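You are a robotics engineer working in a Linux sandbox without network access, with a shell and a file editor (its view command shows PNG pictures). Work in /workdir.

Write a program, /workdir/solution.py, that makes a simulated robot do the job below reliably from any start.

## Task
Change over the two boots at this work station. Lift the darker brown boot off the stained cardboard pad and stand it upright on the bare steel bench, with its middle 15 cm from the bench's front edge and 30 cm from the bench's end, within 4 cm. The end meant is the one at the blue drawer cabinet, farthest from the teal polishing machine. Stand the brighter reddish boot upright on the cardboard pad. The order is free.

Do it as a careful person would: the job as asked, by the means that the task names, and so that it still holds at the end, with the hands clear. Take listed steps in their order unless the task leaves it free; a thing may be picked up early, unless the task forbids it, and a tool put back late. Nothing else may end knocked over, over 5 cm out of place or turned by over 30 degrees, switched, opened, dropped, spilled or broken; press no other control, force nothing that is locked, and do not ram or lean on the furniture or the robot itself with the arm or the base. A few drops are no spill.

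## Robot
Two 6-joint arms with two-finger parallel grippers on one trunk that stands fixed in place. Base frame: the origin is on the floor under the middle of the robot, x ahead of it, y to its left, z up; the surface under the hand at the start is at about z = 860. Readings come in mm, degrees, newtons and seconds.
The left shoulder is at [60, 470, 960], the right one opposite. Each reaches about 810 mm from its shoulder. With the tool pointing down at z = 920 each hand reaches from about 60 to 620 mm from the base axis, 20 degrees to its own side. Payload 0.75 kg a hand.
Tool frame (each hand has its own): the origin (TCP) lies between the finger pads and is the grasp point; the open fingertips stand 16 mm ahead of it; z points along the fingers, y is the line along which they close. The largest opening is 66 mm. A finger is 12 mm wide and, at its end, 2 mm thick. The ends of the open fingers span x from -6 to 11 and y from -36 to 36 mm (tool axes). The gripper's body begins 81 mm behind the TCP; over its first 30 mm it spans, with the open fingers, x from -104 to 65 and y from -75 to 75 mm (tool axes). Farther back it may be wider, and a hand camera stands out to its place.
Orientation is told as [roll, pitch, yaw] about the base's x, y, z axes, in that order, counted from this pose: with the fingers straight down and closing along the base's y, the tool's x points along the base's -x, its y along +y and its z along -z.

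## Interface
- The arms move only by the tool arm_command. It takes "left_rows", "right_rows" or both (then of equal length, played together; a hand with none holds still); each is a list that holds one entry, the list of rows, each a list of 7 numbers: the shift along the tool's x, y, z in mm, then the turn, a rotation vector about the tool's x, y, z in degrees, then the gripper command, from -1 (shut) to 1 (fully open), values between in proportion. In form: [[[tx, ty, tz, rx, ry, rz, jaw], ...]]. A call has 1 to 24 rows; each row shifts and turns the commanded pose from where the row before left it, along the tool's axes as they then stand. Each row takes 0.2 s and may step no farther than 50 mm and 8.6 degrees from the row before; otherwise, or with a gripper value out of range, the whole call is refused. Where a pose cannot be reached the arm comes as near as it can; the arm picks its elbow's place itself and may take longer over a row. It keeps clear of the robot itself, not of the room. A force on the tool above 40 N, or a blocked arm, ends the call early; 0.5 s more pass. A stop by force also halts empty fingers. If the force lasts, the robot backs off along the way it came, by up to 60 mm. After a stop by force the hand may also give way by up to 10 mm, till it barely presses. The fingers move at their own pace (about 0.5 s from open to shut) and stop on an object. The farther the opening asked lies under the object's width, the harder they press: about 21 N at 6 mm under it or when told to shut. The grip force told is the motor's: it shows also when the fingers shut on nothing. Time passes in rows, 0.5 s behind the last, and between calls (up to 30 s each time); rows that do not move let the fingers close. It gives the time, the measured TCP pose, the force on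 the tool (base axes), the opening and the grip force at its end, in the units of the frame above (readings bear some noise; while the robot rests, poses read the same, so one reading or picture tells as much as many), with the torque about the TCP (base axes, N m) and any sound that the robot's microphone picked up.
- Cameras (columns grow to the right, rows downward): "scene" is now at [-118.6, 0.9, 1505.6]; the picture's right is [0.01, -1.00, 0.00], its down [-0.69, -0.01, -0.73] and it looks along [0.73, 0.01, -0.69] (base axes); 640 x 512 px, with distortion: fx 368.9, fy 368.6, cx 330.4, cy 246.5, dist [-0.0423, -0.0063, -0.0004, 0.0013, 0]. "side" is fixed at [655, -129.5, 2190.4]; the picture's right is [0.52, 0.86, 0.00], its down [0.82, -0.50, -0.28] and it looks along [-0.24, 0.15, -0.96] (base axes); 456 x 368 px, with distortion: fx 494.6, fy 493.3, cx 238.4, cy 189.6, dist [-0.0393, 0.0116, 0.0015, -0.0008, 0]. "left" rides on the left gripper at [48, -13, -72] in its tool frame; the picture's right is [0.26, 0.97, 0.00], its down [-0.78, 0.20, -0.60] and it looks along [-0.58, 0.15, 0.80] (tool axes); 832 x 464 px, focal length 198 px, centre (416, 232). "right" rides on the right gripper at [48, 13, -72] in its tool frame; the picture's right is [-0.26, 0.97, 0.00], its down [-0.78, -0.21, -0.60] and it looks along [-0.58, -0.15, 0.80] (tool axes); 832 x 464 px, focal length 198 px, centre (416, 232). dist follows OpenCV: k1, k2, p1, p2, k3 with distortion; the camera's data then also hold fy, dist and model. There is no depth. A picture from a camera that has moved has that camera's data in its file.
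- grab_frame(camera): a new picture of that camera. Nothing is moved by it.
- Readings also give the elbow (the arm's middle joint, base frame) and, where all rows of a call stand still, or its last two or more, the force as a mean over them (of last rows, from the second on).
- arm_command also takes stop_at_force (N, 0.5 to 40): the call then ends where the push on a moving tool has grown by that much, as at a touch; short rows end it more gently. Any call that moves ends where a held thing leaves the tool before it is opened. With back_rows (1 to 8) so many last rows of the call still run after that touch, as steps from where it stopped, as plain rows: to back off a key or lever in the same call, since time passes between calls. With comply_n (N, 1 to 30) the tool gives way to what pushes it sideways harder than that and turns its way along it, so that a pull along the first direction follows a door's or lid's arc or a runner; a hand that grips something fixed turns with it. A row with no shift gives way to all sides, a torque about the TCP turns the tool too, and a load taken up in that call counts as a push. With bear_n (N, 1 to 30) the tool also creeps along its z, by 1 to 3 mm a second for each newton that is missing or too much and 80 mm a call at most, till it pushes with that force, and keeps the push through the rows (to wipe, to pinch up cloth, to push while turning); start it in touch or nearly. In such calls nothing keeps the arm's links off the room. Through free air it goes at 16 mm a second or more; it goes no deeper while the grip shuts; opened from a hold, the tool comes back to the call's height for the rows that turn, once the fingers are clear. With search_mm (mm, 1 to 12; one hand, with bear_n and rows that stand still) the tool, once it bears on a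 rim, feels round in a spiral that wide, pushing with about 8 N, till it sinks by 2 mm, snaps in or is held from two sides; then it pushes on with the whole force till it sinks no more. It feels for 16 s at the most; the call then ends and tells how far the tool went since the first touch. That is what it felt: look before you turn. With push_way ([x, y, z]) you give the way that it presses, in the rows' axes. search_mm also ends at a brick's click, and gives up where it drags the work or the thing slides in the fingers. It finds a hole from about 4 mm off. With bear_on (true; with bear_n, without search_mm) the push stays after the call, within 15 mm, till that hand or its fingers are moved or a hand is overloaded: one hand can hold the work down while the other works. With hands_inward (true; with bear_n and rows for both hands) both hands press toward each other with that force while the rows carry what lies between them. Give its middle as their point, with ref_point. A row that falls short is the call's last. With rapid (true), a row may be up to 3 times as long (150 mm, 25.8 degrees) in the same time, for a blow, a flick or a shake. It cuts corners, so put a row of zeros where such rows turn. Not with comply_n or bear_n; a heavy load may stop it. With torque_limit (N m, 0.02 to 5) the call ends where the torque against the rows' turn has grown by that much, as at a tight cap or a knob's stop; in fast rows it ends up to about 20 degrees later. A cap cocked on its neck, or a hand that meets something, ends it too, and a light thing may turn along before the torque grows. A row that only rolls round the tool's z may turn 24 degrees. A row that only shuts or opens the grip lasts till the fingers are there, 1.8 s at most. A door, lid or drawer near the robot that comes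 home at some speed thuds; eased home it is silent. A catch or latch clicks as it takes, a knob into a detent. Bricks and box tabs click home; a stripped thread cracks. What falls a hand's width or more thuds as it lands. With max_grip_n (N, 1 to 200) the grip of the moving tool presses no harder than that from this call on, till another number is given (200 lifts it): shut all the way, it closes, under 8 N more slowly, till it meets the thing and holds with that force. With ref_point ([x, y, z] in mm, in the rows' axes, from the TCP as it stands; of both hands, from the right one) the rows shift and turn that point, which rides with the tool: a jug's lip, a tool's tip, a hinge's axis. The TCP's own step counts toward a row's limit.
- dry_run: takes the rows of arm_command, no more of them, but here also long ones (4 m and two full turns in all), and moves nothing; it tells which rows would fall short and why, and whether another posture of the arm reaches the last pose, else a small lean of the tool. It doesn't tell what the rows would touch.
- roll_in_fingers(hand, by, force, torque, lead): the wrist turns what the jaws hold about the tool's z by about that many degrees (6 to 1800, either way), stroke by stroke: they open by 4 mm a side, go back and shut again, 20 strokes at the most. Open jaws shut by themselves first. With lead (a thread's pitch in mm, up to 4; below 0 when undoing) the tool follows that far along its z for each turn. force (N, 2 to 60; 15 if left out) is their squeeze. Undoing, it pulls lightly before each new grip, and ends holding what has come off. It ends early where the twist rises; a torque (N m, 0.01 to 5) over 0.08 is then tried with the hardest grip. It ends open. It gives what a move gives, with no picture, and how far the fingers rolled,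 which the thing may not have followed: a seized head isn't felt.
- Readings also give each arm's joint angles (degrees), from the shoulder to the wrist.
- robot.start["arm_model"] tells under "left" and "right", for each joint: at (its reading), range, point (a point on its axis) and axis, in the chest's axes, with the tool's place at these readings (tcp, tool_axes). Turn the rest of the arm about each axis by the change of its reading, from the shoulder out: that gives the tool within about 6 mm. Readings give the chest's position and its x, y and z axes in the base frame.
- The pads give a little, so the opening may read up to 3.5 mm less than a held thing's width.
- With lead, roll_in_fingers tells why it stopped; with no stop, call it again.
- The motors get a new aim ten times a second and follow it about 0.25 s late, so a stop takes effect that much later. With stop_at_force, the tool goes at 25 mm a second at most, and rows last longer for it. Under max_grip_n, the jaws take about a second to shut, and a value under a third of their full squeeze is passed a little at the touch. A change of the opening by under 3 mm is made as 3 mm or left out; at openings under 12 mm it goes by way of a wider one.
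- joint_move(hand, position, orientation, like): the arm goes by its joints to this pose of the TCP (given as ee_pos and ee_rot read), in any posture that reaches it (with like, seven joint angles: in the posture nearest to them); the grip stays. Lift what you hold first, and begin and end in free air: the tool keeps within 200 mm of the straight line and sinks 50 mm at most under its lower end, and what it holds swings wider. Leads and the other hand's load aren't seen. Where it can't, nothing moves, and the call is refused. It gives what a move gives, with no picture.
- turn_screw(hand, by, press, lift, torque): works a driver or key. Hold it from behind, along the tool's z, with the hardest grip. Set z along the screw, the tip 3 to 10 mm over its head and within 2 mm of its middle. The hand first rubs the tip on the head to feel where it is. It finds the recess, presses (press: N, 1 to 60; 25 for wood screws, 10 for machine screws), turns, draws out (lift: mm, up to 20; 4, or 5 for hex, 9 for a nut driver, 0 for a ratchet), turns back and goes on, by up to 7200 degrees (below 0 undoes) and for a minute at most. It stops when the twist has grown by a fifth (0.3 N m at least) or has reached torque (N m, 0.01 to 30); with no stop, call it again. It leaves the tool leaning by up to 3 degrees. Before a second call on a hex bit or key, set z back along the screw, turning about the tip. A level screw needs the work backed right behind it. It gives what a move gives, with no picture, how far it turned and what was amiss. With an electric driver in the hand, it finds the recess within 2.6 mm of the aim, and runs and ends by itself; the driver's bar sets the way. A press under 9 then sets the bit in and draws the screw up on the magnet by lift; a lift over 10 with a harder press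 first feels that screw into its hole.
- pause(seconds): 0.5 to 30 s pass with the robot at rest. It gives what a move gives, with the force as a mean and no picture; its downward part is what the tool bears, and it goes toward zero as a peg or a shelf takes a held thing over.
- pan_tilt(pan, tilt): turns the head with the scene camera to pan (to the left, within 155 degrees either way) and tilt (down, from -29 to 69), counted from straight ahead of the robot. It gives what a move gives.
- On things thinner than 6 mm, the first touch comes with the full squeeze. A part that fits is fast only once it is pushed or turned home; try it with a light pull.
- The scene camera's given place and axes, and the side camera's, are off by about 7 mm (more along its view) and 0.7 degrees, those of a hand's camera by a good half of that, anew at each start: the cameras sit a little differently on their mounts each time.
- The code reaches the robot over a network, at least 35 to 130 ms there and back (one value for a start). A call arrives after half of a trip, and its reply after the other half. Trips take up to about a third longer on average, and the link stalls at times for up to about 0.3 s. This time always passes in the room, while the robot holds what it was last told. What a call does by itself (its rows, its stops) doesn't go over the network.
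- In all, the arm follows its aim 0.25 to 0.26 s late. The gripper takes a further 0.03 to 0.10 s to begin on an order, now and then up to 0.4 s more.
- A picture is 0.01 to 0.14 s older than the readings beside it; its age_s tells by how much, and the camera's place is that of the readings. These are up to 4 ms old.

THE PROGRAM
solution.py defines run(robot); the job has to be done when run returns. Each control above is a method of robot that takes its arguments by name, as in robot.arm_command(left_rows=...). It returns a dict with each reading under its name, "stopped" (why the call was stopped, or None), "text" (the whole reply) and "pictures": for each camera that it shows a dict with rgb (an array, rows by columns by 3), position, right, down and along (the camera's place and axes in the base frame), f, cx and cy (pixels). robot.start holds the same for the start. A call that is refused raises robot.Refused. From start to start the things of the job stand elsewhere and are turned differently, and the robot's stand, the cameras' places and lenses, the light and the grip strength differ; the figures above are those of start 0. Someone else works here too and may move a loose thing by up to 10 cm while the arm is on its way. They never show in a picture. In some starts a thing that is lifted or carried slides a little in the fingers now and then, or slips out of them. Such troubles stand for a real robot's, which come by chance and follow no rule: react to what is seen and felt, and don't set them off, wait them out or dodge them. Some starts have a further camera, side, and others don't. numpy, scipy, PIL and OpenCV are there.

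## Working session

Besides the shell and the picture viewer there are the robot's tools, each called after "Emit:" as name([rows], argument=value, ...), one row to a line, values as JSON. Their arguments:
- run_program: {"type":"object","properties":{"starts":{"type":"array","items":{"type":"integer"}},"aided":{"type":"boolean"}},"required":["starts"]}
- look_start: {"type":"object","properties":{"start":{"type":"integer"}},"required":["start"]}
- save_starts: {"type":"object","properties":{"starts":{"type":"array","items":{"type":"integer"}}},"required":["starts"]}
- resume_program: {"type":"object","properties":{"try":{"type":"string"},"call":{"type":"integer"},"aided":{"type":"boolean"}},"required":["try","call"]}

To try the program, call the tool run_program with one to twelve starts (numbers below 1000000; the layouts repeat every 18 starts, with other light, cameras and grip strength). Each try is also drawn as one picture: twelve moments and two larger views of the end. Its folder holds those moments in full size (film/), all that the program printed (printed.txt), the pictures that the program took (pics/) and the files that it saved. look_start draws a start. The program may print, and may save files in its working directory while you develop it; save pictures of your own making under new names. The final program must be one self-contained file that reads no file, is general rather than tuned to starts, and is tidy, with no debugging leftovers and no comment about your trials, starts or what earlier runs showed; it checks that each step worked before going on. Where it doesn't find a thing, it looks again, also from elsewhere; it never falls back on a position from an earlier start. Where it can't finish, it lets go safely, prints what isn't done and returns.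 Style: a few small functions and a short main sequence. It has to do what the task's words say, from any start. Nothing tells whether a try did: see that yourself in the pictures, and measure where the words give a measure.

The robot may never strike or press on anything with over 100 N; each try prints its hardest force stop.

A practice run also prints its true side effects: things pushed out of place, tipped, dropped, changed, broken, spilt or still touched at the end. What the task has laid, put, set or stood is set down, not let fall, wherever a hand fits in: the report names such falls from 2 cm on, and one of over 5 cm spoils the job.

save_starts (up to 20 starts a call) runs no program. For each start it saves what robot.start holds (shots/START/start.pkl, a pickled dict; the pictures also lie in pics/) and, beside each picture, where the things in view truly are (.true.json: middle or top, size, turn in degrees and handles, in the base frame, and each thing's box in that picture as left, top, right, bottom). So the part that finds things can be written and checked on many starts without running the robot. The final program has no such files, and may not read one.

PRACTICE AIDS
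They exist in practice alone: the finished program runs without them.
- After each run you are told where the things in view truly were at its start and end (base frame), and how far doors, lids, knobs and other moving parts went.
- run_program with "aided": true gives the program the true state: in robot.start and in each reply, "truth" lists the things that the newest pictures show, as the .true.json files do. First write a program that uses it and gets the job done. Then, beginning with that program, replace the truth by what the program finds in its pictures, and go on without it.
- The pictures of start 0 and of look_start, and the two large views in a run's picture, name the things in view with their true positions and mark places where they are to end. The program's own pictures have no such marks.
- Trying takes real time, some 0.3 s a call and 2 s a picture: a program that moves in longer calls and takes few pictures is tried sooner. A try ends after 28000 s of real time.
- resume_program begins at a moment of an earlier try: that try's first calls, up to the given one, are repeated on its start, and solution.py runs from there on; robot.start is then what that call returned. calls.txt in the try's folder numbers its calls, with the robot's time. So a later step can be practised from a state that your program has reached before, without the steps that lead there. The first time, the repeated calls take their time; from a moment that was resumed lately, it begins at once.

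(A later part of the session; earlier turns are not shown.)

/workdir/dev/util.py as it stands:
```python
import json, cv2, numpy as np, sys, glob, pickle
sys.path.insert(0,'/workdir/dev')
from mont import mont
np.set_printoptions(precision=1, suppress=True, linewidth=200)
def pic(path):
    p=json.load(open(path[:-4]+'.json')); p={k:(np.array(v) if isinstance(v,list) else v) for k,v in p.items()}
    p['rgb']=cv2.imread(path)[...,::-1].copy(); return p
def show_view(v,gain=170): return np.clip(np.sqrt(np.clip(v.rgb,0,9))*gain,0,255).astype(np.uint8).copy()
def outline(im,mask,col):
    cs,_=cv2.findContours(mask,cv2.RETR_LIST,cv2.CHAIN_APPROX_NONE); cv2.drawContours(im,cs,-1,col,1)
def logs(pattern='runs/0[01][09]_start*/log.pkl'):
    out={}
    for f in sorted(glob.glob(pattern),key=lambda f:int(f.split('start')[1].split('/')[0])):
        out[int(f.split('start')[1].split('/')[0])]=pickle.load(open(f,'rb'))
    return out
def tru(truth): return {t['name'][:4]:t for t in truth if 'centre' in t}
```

```bash
cd /workdir; awk '/^MOVE/{n++} n==2' runs/013_start28/printed.txt | sed -n '/grip -1/,$p' | cut -c1-170; python3 dev/dig.py 013_start28 013_start24 013_start30
```

```text
    grip -1 w 7.8 F 21 [ 491.3 -164.8 1014.2] dark(500,-164,958 y24 t0 f860)
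    carry t85 [ 488.5 -164.7 1046.2] err [-2.8  0.1 -3. ] [-0.4  0.5  0.1] span 553 w 8.9 dark(495,-156,958 y18 t0 f860)
    carry t86 [ 456.3 -164.7 1046.4] err [ 5.  -0.2 -2.8] [-0.2  0.3 -0.1] span 527 w 4.1 dark(464,-155,959 y25 t0 f860)
    carry t88 [ 438.5 -153.1 1049.1] err [-2.4 -1.3 -0.1] [-0.3  0.1 -0.6] span 532 w 3.7 dark(445,-142,961 y34 t1 f860)
    carry t88 [ 439.1 -151.8 1048.2] err [-1.8  0.  -1. ] [-0.1 -0.1  0. ] span 532 w 3.7 dark(445,-141,960 y34 t1 f860)
    carry t90 [ 442.6 -148.4 1043.1] err [ 3.5  3.4 38.9] [ 3.3 -2.9 -0.3] span 520 w 5.2 dark(448,-138,958 y35 t0 f860)
    grip 1 w 65.9 F 0 [ 441.5 -147.5 1013. ] dark(448,-138,958 y35 t0 f860)
    let_go t94 [ 440.9 -148.  1066.9] err [-0.6 -0.5 -5.1] [-0.4  0.2  0. ] span 543 w 65.9 dark(448,-138,958 y35 t0 f860)
    let_go t95 [ 406.2 -179.4 1122. ] err [3.4 0.8 2. ] [ 0.3 -0.5  0.2] span 537 w 65.9 dark(448,-138,958 y35 t0 f860)
SURVEY t100 bench (287,-448,860 y-1) pad (294,684,0 y89) [450.5 225.3] {'dark': '(148,311,0 y37)', 'reddish': '(98,695,0 y87)'} | true dark(448,-138,958 y35 t0 f860) redd
== runs/013_start24
dark l-1/45 (586,192 y94) (387,-10 y84) 561 586 586 | w [11.2, 11.2] low 25,36,33,39,38,38,45,36,28,0 t 2 stops 0 pad 590 232
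dark r-1/15 (382,-40 y71) (457,-165 y61) 571 571 537 | w [4.8, 4.4] low 22,29,35,34,33,35,0 t 2 stops 0 pad 590 232
redd l-1/35 (381,298 y77) (594,286 y87) 385 551 543 | w [] low  t  stops 0 pad 590 232 a boot has been moved.
redd l-1/35 (406,206 y73) (591,275 y93) 442 553 553 | w [11.2, 10.8] low 21,32,39,34,33,34,34,34,3 t 2 stops 0 pad 599 228
== runs/013_start28
dark l-1/45 (576,174 y91) (434,-84 y21) 560 580 580 | w [12.2, 7.8] low 16,18,24,25,23,15,16,12,28,16,-3 t 12 stops 0 pad 589 235
dark r1/25 (500,-161 y24) (449,-147 y34) 568 568 547 | w [7.8, 5.2] low 0,0,0,0,0 t 1 stops 0 pad 589 235
redd l-1/35 (393,243 y87) (584,260 y87) 433 552 546 | w [10.7, 8.1] low 16,23,28,23,21,25,22,22,2 t 8 stops 0 pad 589 235
== runs/013_start30
dark l-1/45 (576,186 y92) (455,-54 y2) 555 581 581 | w [] low  t  stops 0 pad 590 230 a boot has been moved.
dark l-1/45 (584,177 y92) (442,-82 y22) 565 583 583 | w [10.8, 6.5] low 26,38,29,37,44,20,12,34,24,-4 t 12 stops 0 pad 589 234
dark r1/15 (453,-101 y11) (447,-141 y11) 566 566 541 | w [4.6, 4.4] low 21,35,31,33,0 t 1 stops 0 pad 589 234
redd l-1/25 (384,219 y76) (593,267 y86) 460 584 584 | w [7.8, 7.2] low 18,27,32,26,27,26,27,20,2 t 4 stops 0 pad 589 234
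```

```bash
cd /workdir && ls dev && cat dev/build.sh && cat dev/core.py
```

```text
P.pkl
a.png
act.py
b.png
build.sh
c.png
cam.py
core.py
core_v1.py
dbg.py
dig.py
e1.py
e2.py
e3.py
e4.py
e5.py
e6.py
e7.py
e8.py
finger.py
lib0.py
m0.png
m1.png
m2.png
mont.py
plan.py
refit.py
shape.pkl
shape.py
shapefit.py
survey.py
t1.py
t10.py
t11.py
t12.py
t13.py
t14.py
t15.py
t16.py
t17.py
t18.py
t19.py
t2.py
t20.py
t21.py
t22.py
t23.py
t3.py
t4.py
t5.py
t6.py
t7.py
t8.py
t9.py
util.py
#!/bin/bash
cd /workdir; cat dev/core.py dev/survey.py dev/plan.py dev/act.py $1 > solution.py; python3 -c "import ast;ast.parse(open('solution.py').read())"; wc -l solution.py
"""Changes over two boots: the dark one to its place on the bench, the reddish one onto the pad.

Lengths are in mm and angles in degrees; a pose is a 4 x 4 matrix in the base frame.
"""
from collections import namedtuple
from itertools import product

import cv2
import numpy as np
from numpy.linalg import inv, norm
from scipy.ndimage import map_coordinates, minimum_filter
from scipy.spatial.transform import Rotation

BENCH_Z = 860
DARK_PLACE = (150, 300)  # from the bench's front edge, and from its end
PAD_PLACE = (-5, 30)  # from the pad's middle, toward the arm that stands the boot on it
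EDGE_ROUNDING = 4  # the rounded front edge looks this much nearer than it is

SHOULDERS = {'left': np.array([60.0, 470, 960]), 'right': np.array([60.0, -470, 960])}
ARM_LENGTH, HAND_LENGTH = 606, 200  # shoulder to wrist, wrist to TCP
SHOULDER_PLAY = 0.8  # how far friction holds the shoulder behind its command

# The boot's frame: origin under its middle, x to the toe, z up.
# Level cuts through it: height, back, front, half width at the back and at the front.
BOOT_CUTS = np.array([
    [0, -130, 124, 37.5, 53], [28, -132, 133, 41.5, 52], [40, -131.5, 130.5, 41.5, 49],
    [52, -132.5, 126.5, 40.5, 49], [64, -133, 104, 39.5, 43.5], [76, -129.5, 46.5, 38.5, 39.5],
    [88, -127.5, 26, 38.5, 39.5], [102, -125, 11, 38, 39.5], [120, -123, 0, 38, 39.5],
    [142, -124, -6, 37.5, 40], [167, -129, -6.5, 37.5, 39]])
# The front of the shaft is pinched: it lies about over the centre of mass.
GRIP = np.array([-8.0, 0.0, 157.0])
PINCH_15, PINCH_45 = (3, 147), (-1, 165)  # offset and height: a hand that leans more gets in less deep

LIFT = 35  # low, so that a boot which slips out lands on its sole
ABOVE_RIM = 212  # the TCP's height over the bench at which the fingers are out of the shaft

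Model = namedtuple('Model', 'parts points')  # convex pieces, and points on the surface
Scene = namedtuple('Scene', 'view bench pad pad_size boots')  # pad and boots in the bench's frame
Goal = namedtuple('Goal', 'place yaw on_pad')  # in the bench's frame; a yaw of None is free
Hold = namedtuple('Hold', 'hand side tilt')  # the side of the boot that the hand leans to
Leg = namedtuple('Leg', 'hold path cost')  # one lift of a boot; the cost is that of all its legs


# ---------------------------------------------------------------- geometry

def frame(position=(0, 0, 0), turn=(0, 0, 0)):
    pose = np.eye(4)
    pose[:3, :3] = Rotation.from_rotvec(turn, degrees=True).as_matrix()
    pose[:3, 3] = position
    return pose


def upright(x, y, z, yaw):
    return frame((x, y, z), (0, 0, yaw))


def transform(pose, points):
    return np.asarray(points) @ pose[:3, :3].T + pose[:3, 3]


def transform_all(poses, points):
    return (poses[..., :3, :3] @ points.T + poses[..., :3, 3:]).swapaxes(-1, -2)


def turn_of(pose):
    return Rotation.from_matrix(pose[:3, :3]).as_rotvec(degrees=True)


def yaw_of(pose):
    return np.degrees(np.arctan2(pose[1, 0], pose[0, 0]))


def wrap(angle, period=360):
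    return (angle + period / 2) % period - period / 2


def between(a, b, shares):
    return np.concatenate([a + (b - a) * share for share in shares])


def box(low, high):
    return np.array(list(product(*zip(low, high))), float)


def boot_model():
    angle = np.linspace(0, 2 * np.pi, 48, endpoint=False)
    angle += 0.2 * np.sin(2 * angle)  # more points along the flat sides
    rings = []
    for z, back, front, back_width, front_width in BOOT_CUTS:
        roundness = 0.61 + 0.3 * min(1, z / 120)
        c, s = (np.sign(v) * abs(v) ** roundness for v in (np.cos(angle), np.sin(angle)))
        u = (c + 1) / 2
        rings.append(np.stack([back + (front - back) * u,
                               s * (back_width + (front_width - back_width) * u), z + 0 * u], 1))
    rings[-1][:, 2] += 2.2 * c + 7.5 * c ** 2  # the rim rises at the front and back
    pairs = list(zip(rings, rings[1:]))
    tab = box((-134, -8, 160), (-129, 8, 196))
    points = np.vstack([between(a, b, (0, 0.5)) for a, b in pairs]
                       + [rings[-1], between(tab[::2], tab[1::2], (0.4, 0.6, 0.8, 1))])
    arch = (abs(points[:, 0] + 15) < 45) & (points[:, 2] < 52)  # hollow, unlike the convex pieces
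    return Model([np.vstack(pair) for pair in pairs] + [tab], points[~arch])


def fingertip_model():
    tip = np.array([[-2.6, 33.1, 16], [7.1, 33.1, 16], [7.1, 34.6, 16], [-2.6, 34.6, 16]])
    root = np.array([[-13.2, 35.8, -15], [13.2, 35.8, -15], [13.2, 48.6, -15], [-13.2, 48.6, -15]])
    part = np.vstack([tip, root])
    points = np.vstack([between(tip, root, np.linspace(0, 0.85, 12)),
                        between(tip, np.roll(tip, 1, 0), (0.25, 0.5, 0.75))])
    mirror = [1, -1, 1]
    return Model([part, part * mirror], np.vstack([points, points * mirror]))


BOOT = boot_model()
FINGERTIPS = fingertip_model()


# ---------------------------------------------------------------- pictures

def sample(image, pixels):
    return map_coordinates(image, [pixels[..., 1], pixels[..., 0]], order=1)


def camera_pose(picture):
    pose = frame(picture['position'])
    pose[:3, :3] = Rotation.from_matrix(
        np.array([picture['right'], picture['down'], picture['along']]).T).as_matrix()
    return pose


class View:
    """A picture freed of lens distortion, colour cast and exposure."""

    def __init__(self, picture):
        self.pose = camera_pose(picture)
        self.focal = np.array([picture['f'], picture.get('fy') or picture['f']])
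        self.centre = np.array([picture['cx'], picture['cy']])
        rgb = np.ascontiguousarray(picture['rgb'])
        if picture.get('dist') is not None:
            lens = np.diag([*self.focal, 1.0])
            lens[:2, 2] = self.centre
            rgb = cv2.undistort(rgb, lens, np.array(picture['dist'], float))
        green = rgb[..., 1]
        low, high = np.percentile(green, [65, 95])
        white = np.median(rgb[(green >= max(low, 0.7 * high)) & (green <= high)], axis=0)
        self.rgb = cv2.GaussianBlur((rgb / white).astype(np.float32), (0, 0), 0.7)
        self.light = np.clip(self.rgb[..., 1], 0.1, 0.55)

    def project(self, points):
        local = (points - self.pose[:3, 3]) @ self.pose[:3, :3]
        return local[..., :2] / np.maximum(local[..., 2:], 5) * self.focal + self.centre

    def cover(self, parts, pose=np.eye(4), margin=0):
        """The pixels that these convex pieces cover."""
        mask = np.zeros(self.light.shape, np.uint8)
        for part in parts:
            corners = np.round(16 * self.project(transform(pose, part))).astype(np.int32)
            cv2.fillConvexPoly(mask, cv2.convexHull(corners), 1, shift=4)
        return cv2.dilate(mask, np.ones((2 * margin + 1,) * 2, np.uint8))


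def match_outline(view, model, pose, free, reach):
    """Pairs the model's outline with dark-to-light edges of the picture.

    Gives the model's points, their edges, the outward normals and the number of points tried.
    """
    mask = cv2.GaussianBlur(view.cover(model.parts, pose).astype(np.float32), (0, 0), 1.2)
    pixels = view.project(transform(pose, model.points))
    visible = (sample(mask, pixels) < 0.78) & (sample(free, pixels) > 0.99)
    points, pixels = model.points[visible], pixels[visible]
    normals = np.stack([sample(mask, pixels - d) - sample(mask, pixels + d) for d in np.eye(2)], 1)
    normals /= norm(normals, axis=1, keepdims=True) + 1e-9
    offsets = np.arange(-reach, reach + 0.1, 0.25)
    line = pixels[:, None] + offsets[:, None] * normals[:, None]
    step = 1.25 * normals[:, None]
    rise = sample(view.light, line + step) - sample(view.light, line - step)
    rise *= sample(free, line) > 0.99
    best = rise.argmax(1)
    found = (rise.max(1) > 0.1) & (best > 0) & (best < len(offsets) - 1)
    edges = line[np.arange(len(best)), best]
    return points[found], edges[found], normals[found], len(points)


def fit_outline(view, model, guess, pivot, spread, reaches, hidden=None):
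    """Moves the model from the guess, about its pivot, till its outline lies on the picture's.

    spread is how far the guess may be off, in three shifts and three turns.
    Gives the pose and the share of the visible outline that fits.
    """
    free = np.zeros(view.light.shape, np.float32)
    free[3:-3, 3:-3] = 1
    if hidden is not None:
        free[hidden > 0] = 0

    def posed(change):
        return guess @ frame(pivot + change[:3] * spread[:3], change[3:] * spread[3:]) @ frame(-pivot)

    def misses(change):
        return ((view.project(transform(posed(change), points)) - edges) * normals).sum(1)

    change, spread = np.zeros(6), np.array(spread, float)
    for reach in reaches:
        points, edges, normals, tried = match_outline(view, model, posed(change), free, reach)
        for _ in range(4):
            miss = misses(change)
            slope = np.stack([(misses(change + d) - miss) * 1e3 for d in np.eye(6) / 1e3], 1)
            scale = max(1, reach / 4)
            weighted = slope.T / (scale ** 2 + miss ** 2)
            change -= np.linalg.solve(weighted @ slope + np.eye(6), weighted @ miss + change)
    return posed(change), np.sum(abs(misses(change)) < 1.5) / max(tried, 30)


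# ---------------------------------------------------------------- arms

def tool_pose(reading, hand):
    pose = frame(reading[hand + '_ee_pos'])
    pose[:3, :3] = Rotation.from_euler('xyz', reading[hand + '_ee_rot'], degrees=True).as_matrix()
    return pose @ frame(turn=(0, 180, 0))


def finger_parts(opening):
    part = np.array([[-3, 0, 16], [7, 0, 16], [7, 2, 16], [-3, 2, 16],
                     [-22, 0, -60], [22, 0, -60], [19, 42, -45], [-22, 42, -45]]) + [0, opening / 2, 0]
    return [part, part * [1, -1, 1]]


def posture(hand, tool):
    """For tool poses: the wrist's distance and bearing from the shoulder, and its elevation."""
    wrist = tool[..., :3, 3] - HAND_LENGTH * tool[..., :3, 2] - SHOULDERS[hand]
    span = norm(wrist, axis=-1)
    bearing = np.arctan2(wrist[..., 1], wrist[..., 0])
    return span, bearing, np.arcsin(wrist[..., 2] / span), np.arccos(np.minimum(span / ARM_LENGTH, 1))


FOLD_STEP = [9]
def waypoints(hand, start, target, step, turn_step):
    """Poses on the straight way, closer together where the nearly straight elbow has to fold."""
    shift, turn = target[:3, 3] - start[:3, 3], turn_of(inv(start) @ target)

    def posed(shares):
        return np.array([frame(share * shift) @ start @ frame(turn=share * turn) for share in shares])

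    shares = np.linspace(0, 1, 41)
    span, _, _, fold = posture(hand, posed(shares))
    folding = np.degrees(np.diff(fold)) * (span[1:] > 570) / FOLD_STEP[0]
    rows = np.cumsum([0, *np.maximum(folding, max(norm(shift) / step, norm(turn) / turn_step, 1) / 40)])
    return posed(np.interp(np.linspace(0, rows[-1], int(rows[-1]) + 2)[1:], rows, shares))


class Arm:
    def __init__(self, robot, hand):
        self.robot, self.hand = robot, hand
        self.reading = robot.start
        self.jaw = 1.0
        self.rising = 0.0  # the side of its friction that the shoulder is on, -1 to 1
        self.mount = inv(self.pose) @ camera_pose(robot.start['pictures'][hand])
        self.mount_error = np.eye(4)

    @property
    def pose(self):
        return tool_pose(self.reading, self.hand)

    @property
    def opening(self):
        return self.reading[self.hand + '_grip_width']

    def send(self, rows):
        for first in range(0, len(rows), 24):
            self.reading = self.robot.arm_command(**{self.hand + '_rows': [rows[first:first + 24]]})
            if self.reading['stopped']:
                return False
        return True

    def move(self, target, step=28, turn_step=6.5):
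        """Goes straight from the measured pose, so that the sag is made up for."""
        last = self.pose
        shoulder, rising, rows = SHOULDERS[self.hand], self.rising, []
        pitch = sum(posture(self.hand, last)[2:])
        for pose in waypoints(self.hand, last, target, step, turn_step):
            _, bearing, elevation, fold = posture(self.hand, pose)
            self.rising = np.clip(self.rising + 2 * np.degrees(elevation + fold - pitch), -1, 1)
            pitch = elevation + fold
            swing = SHOULDER_PLAY * (self.rising - rising) * np.array([np.sin(bearing), -np.cos(bearing), 0])
            aim = frame(shoulder, swing) @ frame(-shoulder) @ pose
            row, last = inv(last) @ aim, aim
            rows.append([*row[:3, 3].tolist(), *turn_of(row).tolist(), self.jaw])
        return self.send(rows)

    def grip(self, jaw):
        self.jaw = jaw
        return self.send([[0, 0, 0, 0, 0, 0, jaw]] * 2)

    def travel(self, target):
        """Moves through free air, where the joints' friction alone can set off a stop."""
        return any(self.move(target) for _ in range(3))

    def rise(self, height):
        """Goes straight up, again and again till the soft joints have followed."""
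        target = frame((0, 0, height - self.pose[2, 3])) @ self.pose
        for _ in range(4):
            if self.pose[2, 3] > height - 7 or not self.move(target, step=12):
                break
        return self.pose[2, 3] > height - 15

    def park(self):
        inward = 0.1 * (SHOULDERS[self.hand] - self.pose[:3, 3])
        if self.pose[2, 3] < 1100:
            self.travel(frame((*inward[:2], 1120 - self.pose[2, 3])) @ self.pose)
        self.travel(frame((400, SHOULDERS[self.hand][1], 1170), (0, 120, 0)))

    def parts(self):
        """Convex pieces that take in the hand and the forearm."""
        hand = transform(self.pose, box((-110, -80, -260), (70, 80, -70)))
        joints = np.array([self.reading[self.hand + '_elbow'], transform(self.pose, (0, 0, -HAND_LENGTH))])
        return [hand, np.vstack(joints[:, None] + box([-45] * 3, [45] * 3))]

    def look(self):
        """The hand camera's view and the tool's pose at that moment."""
        view = View(self.robot.grab_frame(camera=self.hand)['pictures'][self.hand])
        tool = view.pose @ inv(self.mount)
        view.pose = tool @ self.mount_error @ self.mount
        return view, tool

    def calibrate(self):
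        view, tool = self.look()
        seen, share = fit_outline(view, FINGERTIPS, tool, np.zeros(3), (5, 5, 5, 0, 0, 0), (20, 14, 9, 5, 3, 3))
        self.mount_error = inv(seen) @ tool
        return share
```

```bash
cd /workdir && cat dev/survey.py
```

```text
# ---------------------------------------------------------------- the survey

def top_view(view, xs, ys):
    """The picture as it lies on the bench top: rows along xs, columns along ys."""
    ground = np.stack(np.broadcast_arrays(xs[:, None], ys, BENCH_Z), -1)
    pixels = view.project(ground).astype(np.float32)
    return cv2.remap(view.rgb, pixels, None, cv2.INTER_LINEAR)


def fit_standing(view, guess, hidden, reaches=(8, 6, 4, 3, 2)):
    """Fits an upright boot, and slides it along the line of sight onto the bench."""
    boot, share = fit_outline(view, BOOT, guess, np.zeros(3), (20, 20, 12, 0, 0, 15), reaches, hidden)
    sight = boot[:3, 3] - view.pose[:3, 3]
    return frame(sight * (BENCH_Z - boot[2, 3]) / sight[2]) @ boot, share


def find_boot(view, hidden):
    """Tries the boot's shape all over the bench, and fits it where it covers the most leather."""
    red, green, _ = np.moveaxis(view.rgb, 2, 0)
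    evidence = (green < 0.5) * (1.0 + (red > 1.3 * green))
    evidence = cv2.GaussianBlur(np.where(hidden, 0.7, evidence), (0, 0), 1.5)
    places = np.array(list(product(range(250, 800, 15), range(-500, 650, 15), [BENCH_Z])))
    fits = []
    for yaw in range(0, 360, 20):
        shape = transform(upright(0, 0, 0, yaw), BOOT.points[::11] * [0.95, 0.85, 1])
        score = sample(evidence, view.project(places[:, None] + shape)).mean(1)
        if score.max() > 0.9:
            fits.append(fit_standing(view, upright(*places[score.argmax()], yaw), hidden))
    return max(fits, key=lambda fit: fit[1], default=(None, 0))


def find_boots(view):
    """The poses of the dark and of the reddish boot, or None."""
    nothing = np.zeros(view.light.shape, np.uint8)
    first, _ = find_boot(view, nothing)
    if first is None:
        return None
    second, _ = find_boot(view, view.cover(BOOT.parts, first, 2))
    if second is None:
        return None
    found = []
    for boot, other in ((first, second), (second, first)):
        hidden = view.cover(BOOT.parts, other, 2)
        boot, share = fit_standing(view, boot, hidden)
        if share < 0.55:
            return None
        colours = view.rgb[view.cover(BOOT.parts, boot) > hidden]
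        found.append((np.percentile(colours[:, 0] - colours[:, 1], 75), boot))
    (_, dark), (_, reddish) = sorted(found, key=lambda entry: entry[0])
    return {'dark': dark, 'reddish': reddish}


def find_pad(view):
    """The pad's pose, x along its length, and its half length and half width, or None."""
    xs, ys = np.arange(200, 900, 2.0), np.arange(-500, 800, 2.0)
    red, green, blue = np.moveaxis(top_view(view, xs, ys), 2, 0)
    tan = ((green > 0.6) & (blue < 0.87 * green) & (red < 1.25 * green)).astype(np.uint8)
    count, labels, stats, _ = cv2.connectedComponentsWithStats(cv2.morphologyEx(tan, cv2.MORPH_OPEN, np.ones((3, 3))))
    pieces = [label for label in range(1, count) if stats[label, cv2.CC_STAT_AREA] > 400]
    if not pieces:
        return None
    rows, columns = np.nonzero(np.isin(labels, pieces))
    (x, y), size, yaw = cv2.minAreaRect(np.float32([xs[rows], ys[columns]]).T)
    return upright(x, y, BENCH_Z, yaw + 90 * (size[1] > size[0])), np.sort(size)[::-1] / 2


def find_edge(view, image, origin, way, half_length):
    """The first straight line, going from origin in about that way, at which the image darkens.

    Gives a pose on the line with x along the way, or None.
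    """
    steps = np.arange(0, 640, 2.0)
    grid = np.stack(np.broadcast_arrays(steps[:, None], np.linspace(-half_length, half_length, 60), 0), -1)
    lines = []
    for yaw in np.arange(way - 10, way + 10.1, 0.25):
        axes = upright(*origin, BENCH_Z, yaw)
        level = sample(image, view.project(transform(axes, grid)))
        drop = np.median(level[:-4] - level[4:], axis=1)
        first = np.argmax(drop > 0.15)
        peak = first + np.argmax(drop[first:first + 6])
        lines.append((drop[peak], axes @ frame((steps[peak + 2], 0, 0))))
    drop, line = max(lines, key=lambda line: line[0])
    return line if drop > 0.15 else None


def find_bench(view):
    """The bench's frame, or None: origin at its front corner by the blue cabinet, y along its front."""
    red, green, blue = np.moveaxis(view.rgb, 2, 0)
    front = find_edge(view, green, (700, -100), 180, 300)
    if front is None:
        return None
    front = front @ frame((-EDGE_ROUNDING, 0, 0), (0, 0, 180))
    unblue = np.minimum(red / (blue + 0.01), 0.95)
    end = find_edge(view, unblue, transform(front, (200, 0, 0))[:2], yaw_of(front) - 90, 130)
    if end is None:
        return None
    return front @ frame((0, (inv(front) @ end)[1, 3], 0))


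def scene_view(robot):
    return View(robot.grab_frame(camera='scene')['pictures']['scene'])


def survey(robot):
    """Finds the bench, the pad and both boots, turning the head until all are seen; or None."""
    for pan, tilt in ((0, 45), (15, 45), (-10, 50), (10, 38), (25, 50)):
        robot.pan_tilt(pan=pan, tilt=tilt)
        view = scene_view(robot)
        bench, pad, boots = find_bench(view), find_pad(view), find_boots(view)
        if all(thing is not None for thing in (bench, pad, boots)):
            return Scene(view, bench, inv(bench) @ pad[0], pad[1],
                         {name: inv(bench) @ boot for name, boot in boots.items()})
    return None


def bared_share(before, now, boot, hidden):
    leather = (before.cover(BOOT.parts, boot) > 0) & (before.light < 0.35)
    return np.mean(((now.light > 0.5) & (hidden == 0))[leather])


def still_there(arm, scene, names):
    """Whether these boots stand as surveyed: one that has moved bares the bench or the pad."""
    now = scene_view(arm.robot)
    hidden = now.cover(arm.parts())
    return all(bared_share(scene.view, now, scene.bench @ scene.boots[name], hidden) < 0.04 for name in names)
```

```bash
cd /workdir && cat dev/plan.py && cat dev/act.py && cat dev/dbg.py
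```

```text
# ---------------------------------------------------------------- planning

HOLDS = [Hold(*entry) for entry in product(SHOULDERS, (-1, 1), (15, 25, 35, 45))]
CELL, YAW_CELL = 20, 10
LEG_COST = 40
FOOT_BALLS, FOOT_RADIUS = np.array([[x, 0, 40] for x in (-85, -28, 28, 85)]), 50
GRIPPER_EDGE = np.array(list(product([65], range(-75, 76, 30), (-81, -120))))


def grasp(hold):
    """The tool's pose in the boot's frame; it is pitched against the boot's droop in the fingers."""
    offset, height = PINCH_15 + np.subtract(PINCH_45, PINCH_15) * (hold.tilt - 15) / 30
    return (frame((GRIP[0], hold.side * offset, height), (0, -10, 0))
            @ frame(turn=(0, 0, 90 * hold.side)) @ frame(turn=(0, 180 - hold.tilt, 0)))


def box_gap(points, pose, half):
    beyond = abs(transform(inv(pose), points)) - half
    return norm(np.maximum(beyond, 0), axis=-1) + np.minimum(beyond.max(-1), 0)


def boot_gap(points, boot):
    foot = box_gap(points, boot, (85, 0, 35)) - FOOT_RADIUS
    shaft = box_gap(points, boot @ frame((-65, 0, 0)), (30, 0, 162)) - 40
    return np.minimum(foot, shaft).min(-1)


def pad_gap(scene, poses):
    """How far boots at these poses are clear of the pad."""
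    return box_gap(transform_all(poses, FOOT_BALLS), scene.pad, (*scene.pad_size, 999)).min(-1) - FOOT_RADIUS


def excess(amount, scale):
    return (np.maximum(amount, 0) / scale) ** 2


def work_area(scene):
    """The far corner of the clear strip along the bench's front, which takes in the pad."""
    return scene.pad[:2, 3] + scene.pad_size[::-1] + (10, 70)


def step_costs(scene, poses, holds, obstacles):
    """How unwelcome it is to have the boot at each pose in each hold."""
    foot, half = transform_all(poses, FOOT_BALLS), work_area(scene) / 2
    outside = box_gap(foot, frame((*half, 0)), (*half, 999)).max(-1) + FOOT_RADIUS
    common = 1 + excess(outside + 20, 6)
    common += sum(excess(35 + FOOT_RADIUS - boot_gap(foot, other), 4) for other in obstacles)
    costs = []
    for hold in holds:
        tools = poses @ grasp(hold)
        raised = frame((0, 0, ABOVE_RIM - grasp(hold)[2, 3])) @ scene.bench @ tools
        span, bearing, _, _ = posture(hold.hand, raised)
        heading = wrap(np.degrees(np.arctan2(raised[..., 1, 2], raised[..., 0, 2]) - bearing))
        edge = transform_all(tools, GRIPPER_EDGE)
        costs.append(common + excess(span - 562, 8) + excess(span - 598, 1) + excess(abs(heading) - 70, 5)
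                     + sum(excess(35 - boot_gap(edge, other), 4) for other in obstacles))
    return np.array(costs)


def spread_costs(ending, steps):
    """From each cell, the cost of the cheapest way to a cell where the leg may end."""
    total = ending + steps
    for _ in range(45):
        nearby = minimum_filter(total, (1, 3, 3, 3), mode=('nearest', 'nearest', 'nearest', 'wrap'))
        total = np.minimum(total, steps + nearby)
    return total


def descend(total, ending, cell):
    """The cells from this one down the costs to the leg's end."""
    moves = np.array(sorted(product((-1, 0, 1), repeat=3), key=norm))
    cells = [cell]
    while True:
        nearby = np.clip(cell + moves, (0, 0, -1), np.subtract(total.shape, (1, 1, 0))) % total.shape
        values = total[tuple(nearby.T)]
        if ending[tuple(cell)] <= values.min() or values.argmin() == 0:
            return np.array(cells)
        cell = nearby[values.argmin()]
        cells.append(cell)


def plan(scene, name, goal, first_holds=HOLDS):
    """The first leg of the best way to the goal; where one hand can't do it, a second one follows."""
    boot, obstacles = scene.boots[name], [pose for other, pose in scene.boots.items() if other != name]
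    below = np.maximum(boot[:2, 3] // CELL, 0).astype(int)
    above = np.maximum((work_area(scene) - boot[:2, 3]) // CELL, 0).astype(int)
    places = boot[:2, 3] + CELL * np.moveaxis(np.mgrid[-below[0]:above[0] + 1, -below[1]:above[1] + 1], 0, -1)
    yaws = yaw_of(boot) + np.arange(0, 360, YAW_CELL)
    poses = np.tile([upright(0, 0, 0, yaw) for yaw in yaws], (*places.shape[:2], 1, 1, 1))
    poses[..., :2, 3] = places[:, :, None]

    steps = step_costs(scene, poses, HOLDS, obstacles)
    handling = LEG_COST + np.reshape([excess(hold.tilt - 18, 6) for hold in HOLDS], (-1, 1, 1, 1))
    on_pad_edge = np.minimum(excess(30 - pad_gap(scene, poses), 10), 30)
    arrival = np.where(abs(poses[..., :2, 3] - goal.place).max(-1) <= CELL / 2, 0, np.inf)
    arrival += 0 if goal.yaw is None else excess(abs(wrap(yaws - goal.yaw, 180)), 2)
    arrival += 0 if goal.on_pad else 3 * on_pad_edge
    relay = (spread_costs(arrival, steps) + handling).min(0) + on_pad_edge
    ending = np.minimum(arrival, relay)
    total = spread_costs(ending, steps)

    start = (*below, 0)
    cost, hold = min(((total + handling)[(HOLDS.index(hold), *start)], hold) for hold in first_holds)
    cells = descend(total[HOLDS.index(hold)], ending, np.array(start))
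    path = poses[tuple(cells.T)]
    if np.isfinite(arrival[tuple(cells[-1])]):
        path = np.array([*path, upright(*goal.place, 0, yaw_of(path[-1]))])
    return Leg(hold, path, cost)


# ---------------------------------------------------------------- handling a boot

class Setback(Exception):
    """A step didn't work; the hand lets go and the station is looked at anew."""


def require(condition, trouble):
    if not condition:
        raise Setback(trouble)


def vantage(boot, hold):
    """The tool's pose from which its camera sees the whole boot."""
    hold = hold._replace(tilt=max(hold.tilt, 30))
    return boot @ frame((0, -hold.side * 160 * np.tan(np.radians(hold.tilt)), 105)) @ grasp(hold)


def grasp_at(boot, hold):
    """The tool's pose for the grasp. The boot's seeming lean to its side is left out."""
    yaw, pitch, _ = Rotation.from_matrix(boot[:3, :3]).as_euler('ZYX', degrees=True)
    return upright(*transform(boot, GRIP), yaw) @ frame(turn=(0, pitch, 0)) @ frame(-GRIP) @ grasp(hold)


def over_rim(boot, hold):
    return frame((0, 0, 196 - grasp(hold)[2, 3])) @ grasp_at(boot, hold) @ frame((0, 0, -30))


def see_boot(arm, guesses, spread):
    """The best fit of the boot in the hand camera's picture, and the share of it that fits."""
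    view, tool = arm.look()
    fingers = view.cover(finger_parts(arm.opening), tool, 3)
    return max((fit_outline(view, BOOT, guess, GRIP, spread, (25, 18, 12, 8, 5, 3, 3), fingers)
                for guess in guesses), key=lambda fit: fit[1])


def sight(arm, scene, name, target, guesses, spread, least_share):
    """Finds the boot from there with the hand camera, which shares the arm's errors."""
    require(arm.travel(target), 'the arm was stopped on its way')
    require(still_there(arm, scene, scene.boots), 'a boot has been moved')
    boot, share = see_boot(arm, guesses, spread)
    require(share > least_share, 'the hand camera does not find it')
    return boot


def approach(arm, scene, name, goal, hold):
    """Brings the open fingers over the boot's rim. Gives the boot's pose, the hold and the path."""
    boot = scene.bench @ scene.boots[name]
    guesses = [frame((x, y, 0)) @ boot for x, y in product((-30, 0, 30), repeat=2)]
    seen = sight(arm, scene, name, vantage(boot, hold), guesses, (12, 12, 8, 3, 3, 5), 0.55)
    for _ in range(2):
        bench = frame((*(transform(seen, GRIP) - transform(boot, GRIP))[:2], 0)) @ scene.bench
        hold, path, _ = plan(scene._replace(bench=bench), name, goal, [h for h in HOLDS if h[:2] == hold[:2]])
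        guesses = [seen @ frame((0, y, 0)) for y in (-12, 0, 12)]
        seen = sight(arm, scene, name, over_rim(seen, hold), guesses, (6, 6, 6, 1.5, 1.5, 2), 0.3)
    return seen, hold, bench @ path


def take(arm, scene, boot, hold):
    """Lowers the fingers astride the front of the shaft, and pinches it."""
    for attempt in range(3):
        target = grasp_at(boot, hold)
        if attempt == 2:
            target[2, 3] = max(target[2, 3], arm.pose[2, 3])
        require(arm.move(target, step=12), 'the fingers met something')
        require(still_there(arm, scene, scene.boots), 'a boot has been moved')
        boot, _ = see_boot(arm, [boot], (3, 3, 3, 0.5, 0.5, 0.5))
        miss = max(abs((inv(boot) @ arm.pose - grasp(hold))[:3, 3]) / (5, 2, 3))
        if miss < 1:
            break
    require(miss < 3.5, 'the hand does not get to it')
    arm.grip(-1)
    require(holding(arm), 'the fingers did not get it')


def holding(arm):
    return 3 < arm.opening < 28


def carry(arm, scene, name, path):
    """Lifts the boot, carries it along the path, and stands it down wherever it has got to."""
    tools = path @ inv(path[0]) @ arm.pose
    height = arm.pose[2, 3]
    try:
        require(arm.rise(height + LIFT) or not holding(arm), 'the arm does not lift it')
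        for tool in [*tools[2:-2:2], tools[-1], tools[-1]]:
            require(holding(arm), 'it slipped in the fingers')
            require(still_there(arm, scene, set(scene.boots) - {name}), 'the other boot has been moved')
            require(arm.move(frame((0, 0, LIFT)) @ tool, step=12, turn_step=4) or not holding(arm),
                    'the arm was stopped on its way')
        require(holding(arm), 'it slipped in the fingers')
    finally:
        if holding(arm):
            arm.move(frame((0, 0, height - 10 - arm.pose[2, 3])) @ arm.pose, step=8)
    require(holding(arm), 'it slipped in the fingers')


def let_go(arm):
    """Opens the fingers, draws them up out of the shaft and parks the arm."""
    if arm.jaw < 1:
        arm.grip(1)
    arm.rise(BENCH_Z + ABOVE_RIM)
    arm.park()


def move_boot(arms, scene, name, goal):
    """Takes the boot one leg of the way to its goal. Tells whether it has been set down by hand."""
    hold = plan(scene, name, goal).hold
    arm = arms[hold.hand]
    try:
        boot, hold, path = approach(arm, scene, name, goal, hold)
        take(arm, scene, boot, hold)
        carry(arm, scene, name, path)
        return True
    except Setback as trouble:
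        print(f'With the {name} boot: {trouble}.')
        return False
    finally:
        let_go(arm)


# ---------------------------------------------------------------- the job

def jobs_left(scene, set_down):
    """The boots that have yet to be stood in their places, with their goals, in the order to do them."""
    dark, reddish = scene.boots['dark'], scene.boots['reddish']
    jobs = []
    if norm(dark[:2, 3] - DARK_PLACE) > 18 or pad_gap(scene, dark) < 0 or not set_down['dark']:
        jobs.append(('dark', Goal(DARK_PLACE, None, False)))
    sole = transform(inv(scene.pad) @ reddish, BOOT.parts[0])[:, :2]
    if np.any(abs(sole) > scene.pad_size - 12) or not set_down['reddish']:
        jobs.append(('reddish', Goal(scene.pad[:2, 3] + PAD_PLACE, yaw_of(scene.pad), True)))
    return jobs


def next_job(scene, jobs):
    """The first job, unless the reddish boot is in its way: then that goes aside first."""
    name, goal = jobs[0]
    aside = Goal((scene.pad[0, 3] - scene.pad_size[1] - 90, scene.pad[1, 3] + 130), 90, False)
    if name == 'dark' and norm(scene.boots['reddish'][:2, 3] - aside.place) > 40:
        alone = scene._replace(boots={name: scene.boots[name]})
        if plan(scene, name, goal).cost > plan(alone, name, goal).cost + 2 * LEG_COST:
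            return 'reddish', aside
    return name, goal


def run(robot):
    arms = {hand: Arm(robot, hand) for hand in SHOULDERS}
    for arm in arms.values():
        arm.park()
        arm.calibrate()
    set_down = {'dark': False, 'reddish': False}
    scene = survey(robot)
    for _ in range(20):
        if scene is None or not jobs_left(scene, set_down):
            break
        name, goal = next_job(scene, jobs_left(scene, set_down))
        set_down[name] = move_boot(arms, scene, name, goal)
        scene = survey(robot)
    if scene is None:
        print('Not done: the bench, the pad and two standing boots are not all to be seen.')
    else:
        for name, _ in jobs_left(scene, set_down):
            print(f'Not done: the {name} boot has not been stood in its place.')


# ================= practice logging (never part of the final file)
import pickle
np.set_printoptions(precision=1, suppress=True, linewidth=220)
import builtins
_F=open('log.txt','w')
def print(*a,**k):
    builtins.print(*a,**k,file=_F,flush=True)
    if str(a[0]).startswith(('With','Not done')): builtins.print(*a)
LOG=[]; ST={'truth':None,'t':0,'stage':''}
def _T():
    return {t['name'][:4]:t for t in (ST['truth'] or []) if 'centre' in t}
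def _ts(keys=('dark','redd','stai')):
    T=_T(); return ' '.join('%s(%.0f,%.0f,%.0f y%.0f t%.0f f%.0f)'%(k,*T[k]['centre'],T[k]['yaw'],T[k]['tilt'],T[k]['foot_top_z'][0]) for k in keys if k in T)
class Proxy:
    def __init__(s,r): s.r=r; s.start=r.start; s.Refused=r.Refused; ST['truth']=r.start.get('truth')
    def __getattr__(s,n):
        f=getattr(s.r,n)
        def g(**k):
            r=f(**k); ST['truth']=r.get('truth',ST['truth']); ST['t']=r.get('time_s',ST['t'])
            if r.get('stopped'): print('   !! STOPPED',r['stopped'])
            if 'sound' in r and r['sound']: print('   !! SOUND',r['sound'])
            if n=='grab_frame': ST['pic']=r['pictures'][k['camera']]
            return r
        return g
def _wrap(name,after=None,before=None,stage=True):
    f=globals()[name]
    def g(*a,**k):
        old=ST['stage']
        if stage: ST['stage']=name
        if before: before(*a,**k)
        try: r=f(*a,**k)
        finally: ST['stage']=old
        if after: after(r,*a,**k)
        return r
    globals()[name]=g
def _p(b): return '(%.0f,%.0f,%.0f y%.0f)'%(*b[:3,3],yaw_of(b))
def _survey(sc,robot):
    LOG.append(('survey',ST['pic'],ST['truth']))
    if sc is None: print('SURVEY none',_ts()); return
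    print('SURVEY t%.0f bench'%ST['t'],_p(sc.bench),'pad',_p(sc.pad),sc.pad_size*2,{k:_p(v) for k,v in sc.boots.items()},'| true',_ts())
_wrap('survey',_survey)
def _plan(leg,scene,name,goal,*a):
    P=scene.bench@leg.path; sp=posture(leg.hold.hand,frame((0,0,212-grasp(leg.hold)[2,3]))@P@grasp(leg.hold))[0]
    print('  plan',tuple(leg.hold),'cost %.0f'%leg.cost,'obst',len(scene.boots)-1,_p(P[0]),'->',_p(P[-1]),'span %.0f %.0f %.0f'%(sp[0],sp.max(),sp[-1]))
_wrap('plan',_plan,stage=False)
def _see(r,arm,guesses,spread):
    b,sh=r; g=guesses[len(guesses)//2]
    print('    see %.2f grip'%sh,transform(b,GRIP),'ypr',Rotation.from_matrix(b[:3,:3]).as_euler('ZYX',degrees=True),'moved',transform(inv(g)@b,GRIP)-GRIP,'tcp in boot',transform(inv(b),arm.pose[:3,3])-GRIP)
    LOG.append(('see',ST['stage'],ST['pic'],ST['truth'],b,arm.mount,arm.mount_error,arm.opening))
_wrap('see_boot',_see,stage=False)
_wrap('move_boot',before=lambda a,s,n,g:(ST.update(name=n[:4]),print('MOVE',n,g)))
for n in ('approach','take','carry','let_go'): _wrap(n)
def _bared(r,*a):
    if r>0.01: print('    bared %.3f'%r,_ts(('dark','redd')))
_wrap('bared_share',_bared,stage=False)
_move=Arm.move; _grip=Arm.grip
def move(s,target,**k):
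    r=_move(s,target,**k)
    if ST['stage'] in ('carry','take') or (ST['stage']=='let_go' and s.pose[2,3]<1140):
        print('    %s t%.0f'%(ST['stage'],ST['t']),s.pose[:3,3],'err',s.pose[:3,3]-target[:3,3],turn_of(s.pose@inv(target)),'span %.0f w %.1f'%(posture(s.hand,s.pose)[0],s.opening),_ts((ST['name'],)))
    if ST['stage']=='carry' and INHAND:
        s.robot.grab_frame(camera=s.hand); LOG.append(('held',ST['name'],ST['pic'],ST['truth'],s.mount,s.mount_error,s.opening,ST['grasp']))
    return r
def grip(s,jaw):
    r=_grip(s,jaw); print('    grip',jaw,'w %.1f F %.0f'%(s.opening,s.reading[s.hand+'_grasp_force']),s.pose[:3,3],_ts((ST['name'],)))
    if jaw<0 and INHAND:
        ST['grasp']=inv([l for l in LOG if l[0]=='see'][-1][4])@s.pose
        s.robot.grab_frame(camera=s.hand); LOG.append(('shut',ST['name'],ST['pic'],ST['truth'],s.mount,s.mount_error,s.opening,ST['grasp']))
    return r
Arm.move=move; Arm.grip=grip
INHAND=True
_run=run
def run(robot):
    try: _run(Proxy(robot))
    finally:
        print('END t%.0f'%ST['t'],_ts()); pickle.dump(LOG,open('log.pkl','wb'))
```

```bash
cd /workdir && ls runs | tail -30 && cat dev/dig.py && cat dev/t23.py && cat dev/t15.py
```

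```text
011_start24
011_start27
012_start18
012_start19
012_start20
012_start22
012_start23
012_start24
012_start25
012_start26
012_start28
012_start29
012_start30
012_start34
013_start18
013_start19
013_start20
013_start21
013_start22
013_start24
013_start25
013_start27
013_start28
013_start30
013_start32
013_start34
014_start19
014_start20
014_start22
014_start27
"""compact digest: one line per leg"""
import sys,re,glob,os
for d in sorted(sum((glob.glob('runs/'+a) for a in sys.argv[1:]),[])):
    f=d+'/log.txt' if os.path.exists(d+'/log.txt') else d+'/printed.txt'
    txt=open(f).read(); print('==',d)
    pad=None
    for leg in txt.split('MOVE ')[1:]:
        L=leg.split('\n'); pl=[l for l in L if l.startswith('  plan')]
        own=[l for l in L[:next((i for i,l in enumerate(L) if l.startswith('SURVEY')),len(L))]]
        pl=[l for l in own if l.startswith('  plan')][-1]
        h=re.search(r"\('(.)\w+', (-?1), (\d+)\).*obst . (\(.*?\)) -> (\(.*?\)) span (.*)",pl).groups()
        car=[l for l in own if l.strip().startswith('carry')]
        lows=[int(re.search(r' f(\d+)\)',l).group(1))-860 for l in car if ' f' in l]
        tl=[int(re.search(r' t(\d+) f',l).group(1)) for l in car if ' f' in l]
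        ws=[float(re.search(r' w ([\d.]+)',l).group(1)) for l in own if re.search(r'(carry.*|grip -1) w ',l)]
        sv=[l for l in L if l.startswith('SURVEY')]
        p=re.search(r'stai\((\d+),(\d+)',sv[0]).groups() if sv and 'stai' in sv[0] else ''
        print(L[0][:4],'%s%s/%s'%h[:3],h[3].replace(',860',''),h[4].replace(',860',''),h[5],'| w',ws[:1]+ws[-1:],'low',','.join(map(str,lows)),'t',max(tl,default=''),'stops',sum('STOPPED' in l for l in own),'pad',*p,*[l.split(': ')[1] for l in own if l.startswith('With')])
import re,glob,sys,os,numpy as np
rows=[]
for d in sorted(sum((glob.glob('runs/'+a) for a in sys.argv[1:]),[])):
    f=d+'/log.txt' if os.path.exists(d+'/log.txt') else d+'/printed.txt'
    for leg in open(f).read().split('MOVE ')[1:]:
        if 'grip -1' not in leg: continue
        pre,post=leg.split('grip -1',1)
        h=re.findall(r"plan \('(.)\w+', (-?1), (\d+)\)",pre)[-1]; side=int(h[1])
        tcp=np.array(re.findall(r'tcp in boot \[(.*?)\]',pre)[-1].split(),float)+(-8,0,157)
        ypr=np.array(re.findall(r'ypr \[(.*?)\]',pre)[-1].split(),float)
        sh=float(re.findall(r'see ([\d.]+)',pre)[-1])
        T=lambda l:[int(v) for v in re.search(r'\((-?\d+),(-?\d+),(\d+) y(-?\d+) t(\d+) f(\d+)',l).groups()]
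        t0=T([l for l in pre.split('\n') if 'take t' in l][-1]); L=post.split('\n'); t1=T(L[0])
        w,F=map(float,re.search(r'w ([\d.]+) F (\d+)',L[0]).groups())
        car=[l for l in L if 'carry t' in l and float(re.search(r' w ([\d.]+)',l).group(1))>1][:-1]
        if not car: continue
        z0=float(re.search(r'\[(.*?)\]',L[0]).group(1).split()[2])-t1[2]
        sl=[float(re.search(r'\[(.*?)\]',l).group(1).split()[2])-T(l)[2]-z0 for l in car]
        a=np.radians(t0[3]); sx=(t1[0]-t0[0])*np.cos(a)+(t1[1]-t0[1])*np.sin(a)
        rows.append((int(h[2]),'%s %s %s%+d tcp %.0f %.0f %.0f r%.0f sh%.1f w%.0f F%.0f push %.0f tw %d | t %s sl %.0f'%(d[-2:],leg[0],h[0],side,tcp[0],tcp[1]*side,tcp[2],ypr[2]*side,sh,w,F,sx,(t1[3]-t0[3])*side,'/'.join(str(T(l)[4]) for l in (car[0],car[-1])),max(sl))))
rows.sort(key=lambda r:r[0])
for t in (15,25,35,45,55):
    R=[r[1] for r in rows if r[0]==t]
    if R: print('tilt',t); print('\n'.join(R[:30]))
import time
from util import *
exec(open('dev/core.py').read()+open('dev/survey.py').read()+open('dev/plan.py').read()+open('dev/act.py').read())
def desc(sc,leg):
    P=sc.bench@leg.path; T=frame((0,0,212-grasp(leg.hold)[2,3]))@P@grasp(leg.hold); sp=posture(leg.hold.hand,T)[0]
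    return '%s%+d/%d c%.0f n%d (%.0f,%.0f,%.0f) sp %.0f/%.0f/%.0f'%(leg.hold[0][0],*leg.hold[1:],leg.cost,len(P),*P[-1][:2,3],yaw_of(P[-1]),sp[0],sp.max(),sp[-1])
for s,L in logs().items():
    T=tru([l for l in L if l[0]=='end'][0][2])
    bench=upright(*(np.array(T['stai']['centre'][:2])+(-290,-680)),BENCH_Z,0)
    mk=lambda t: inv(bench)@upright(*t['centre'][:2],BENCH_Z,t['yaw'])
    sc=Scene(None,bench,mk(T['stai']),np.array([225,112.5]),{'dark':mk(T['dark']),'reddish':mk(T['redd'])})
    out=[]; done={'dark':True,'reddish':True}; t0=time.time()
    for k in range(6):
        j=jobs_left(sc,done)
        if not j: break
        n,g=next_job(sc,j); leg=plan(sc,n,g); sc.boots[n]=leg.path[-1]; out.append(n[:1]+':'+desc(sc,leg))
    print(s,' | '.join(out),'%.0fs'%(time.time()-t0))
```

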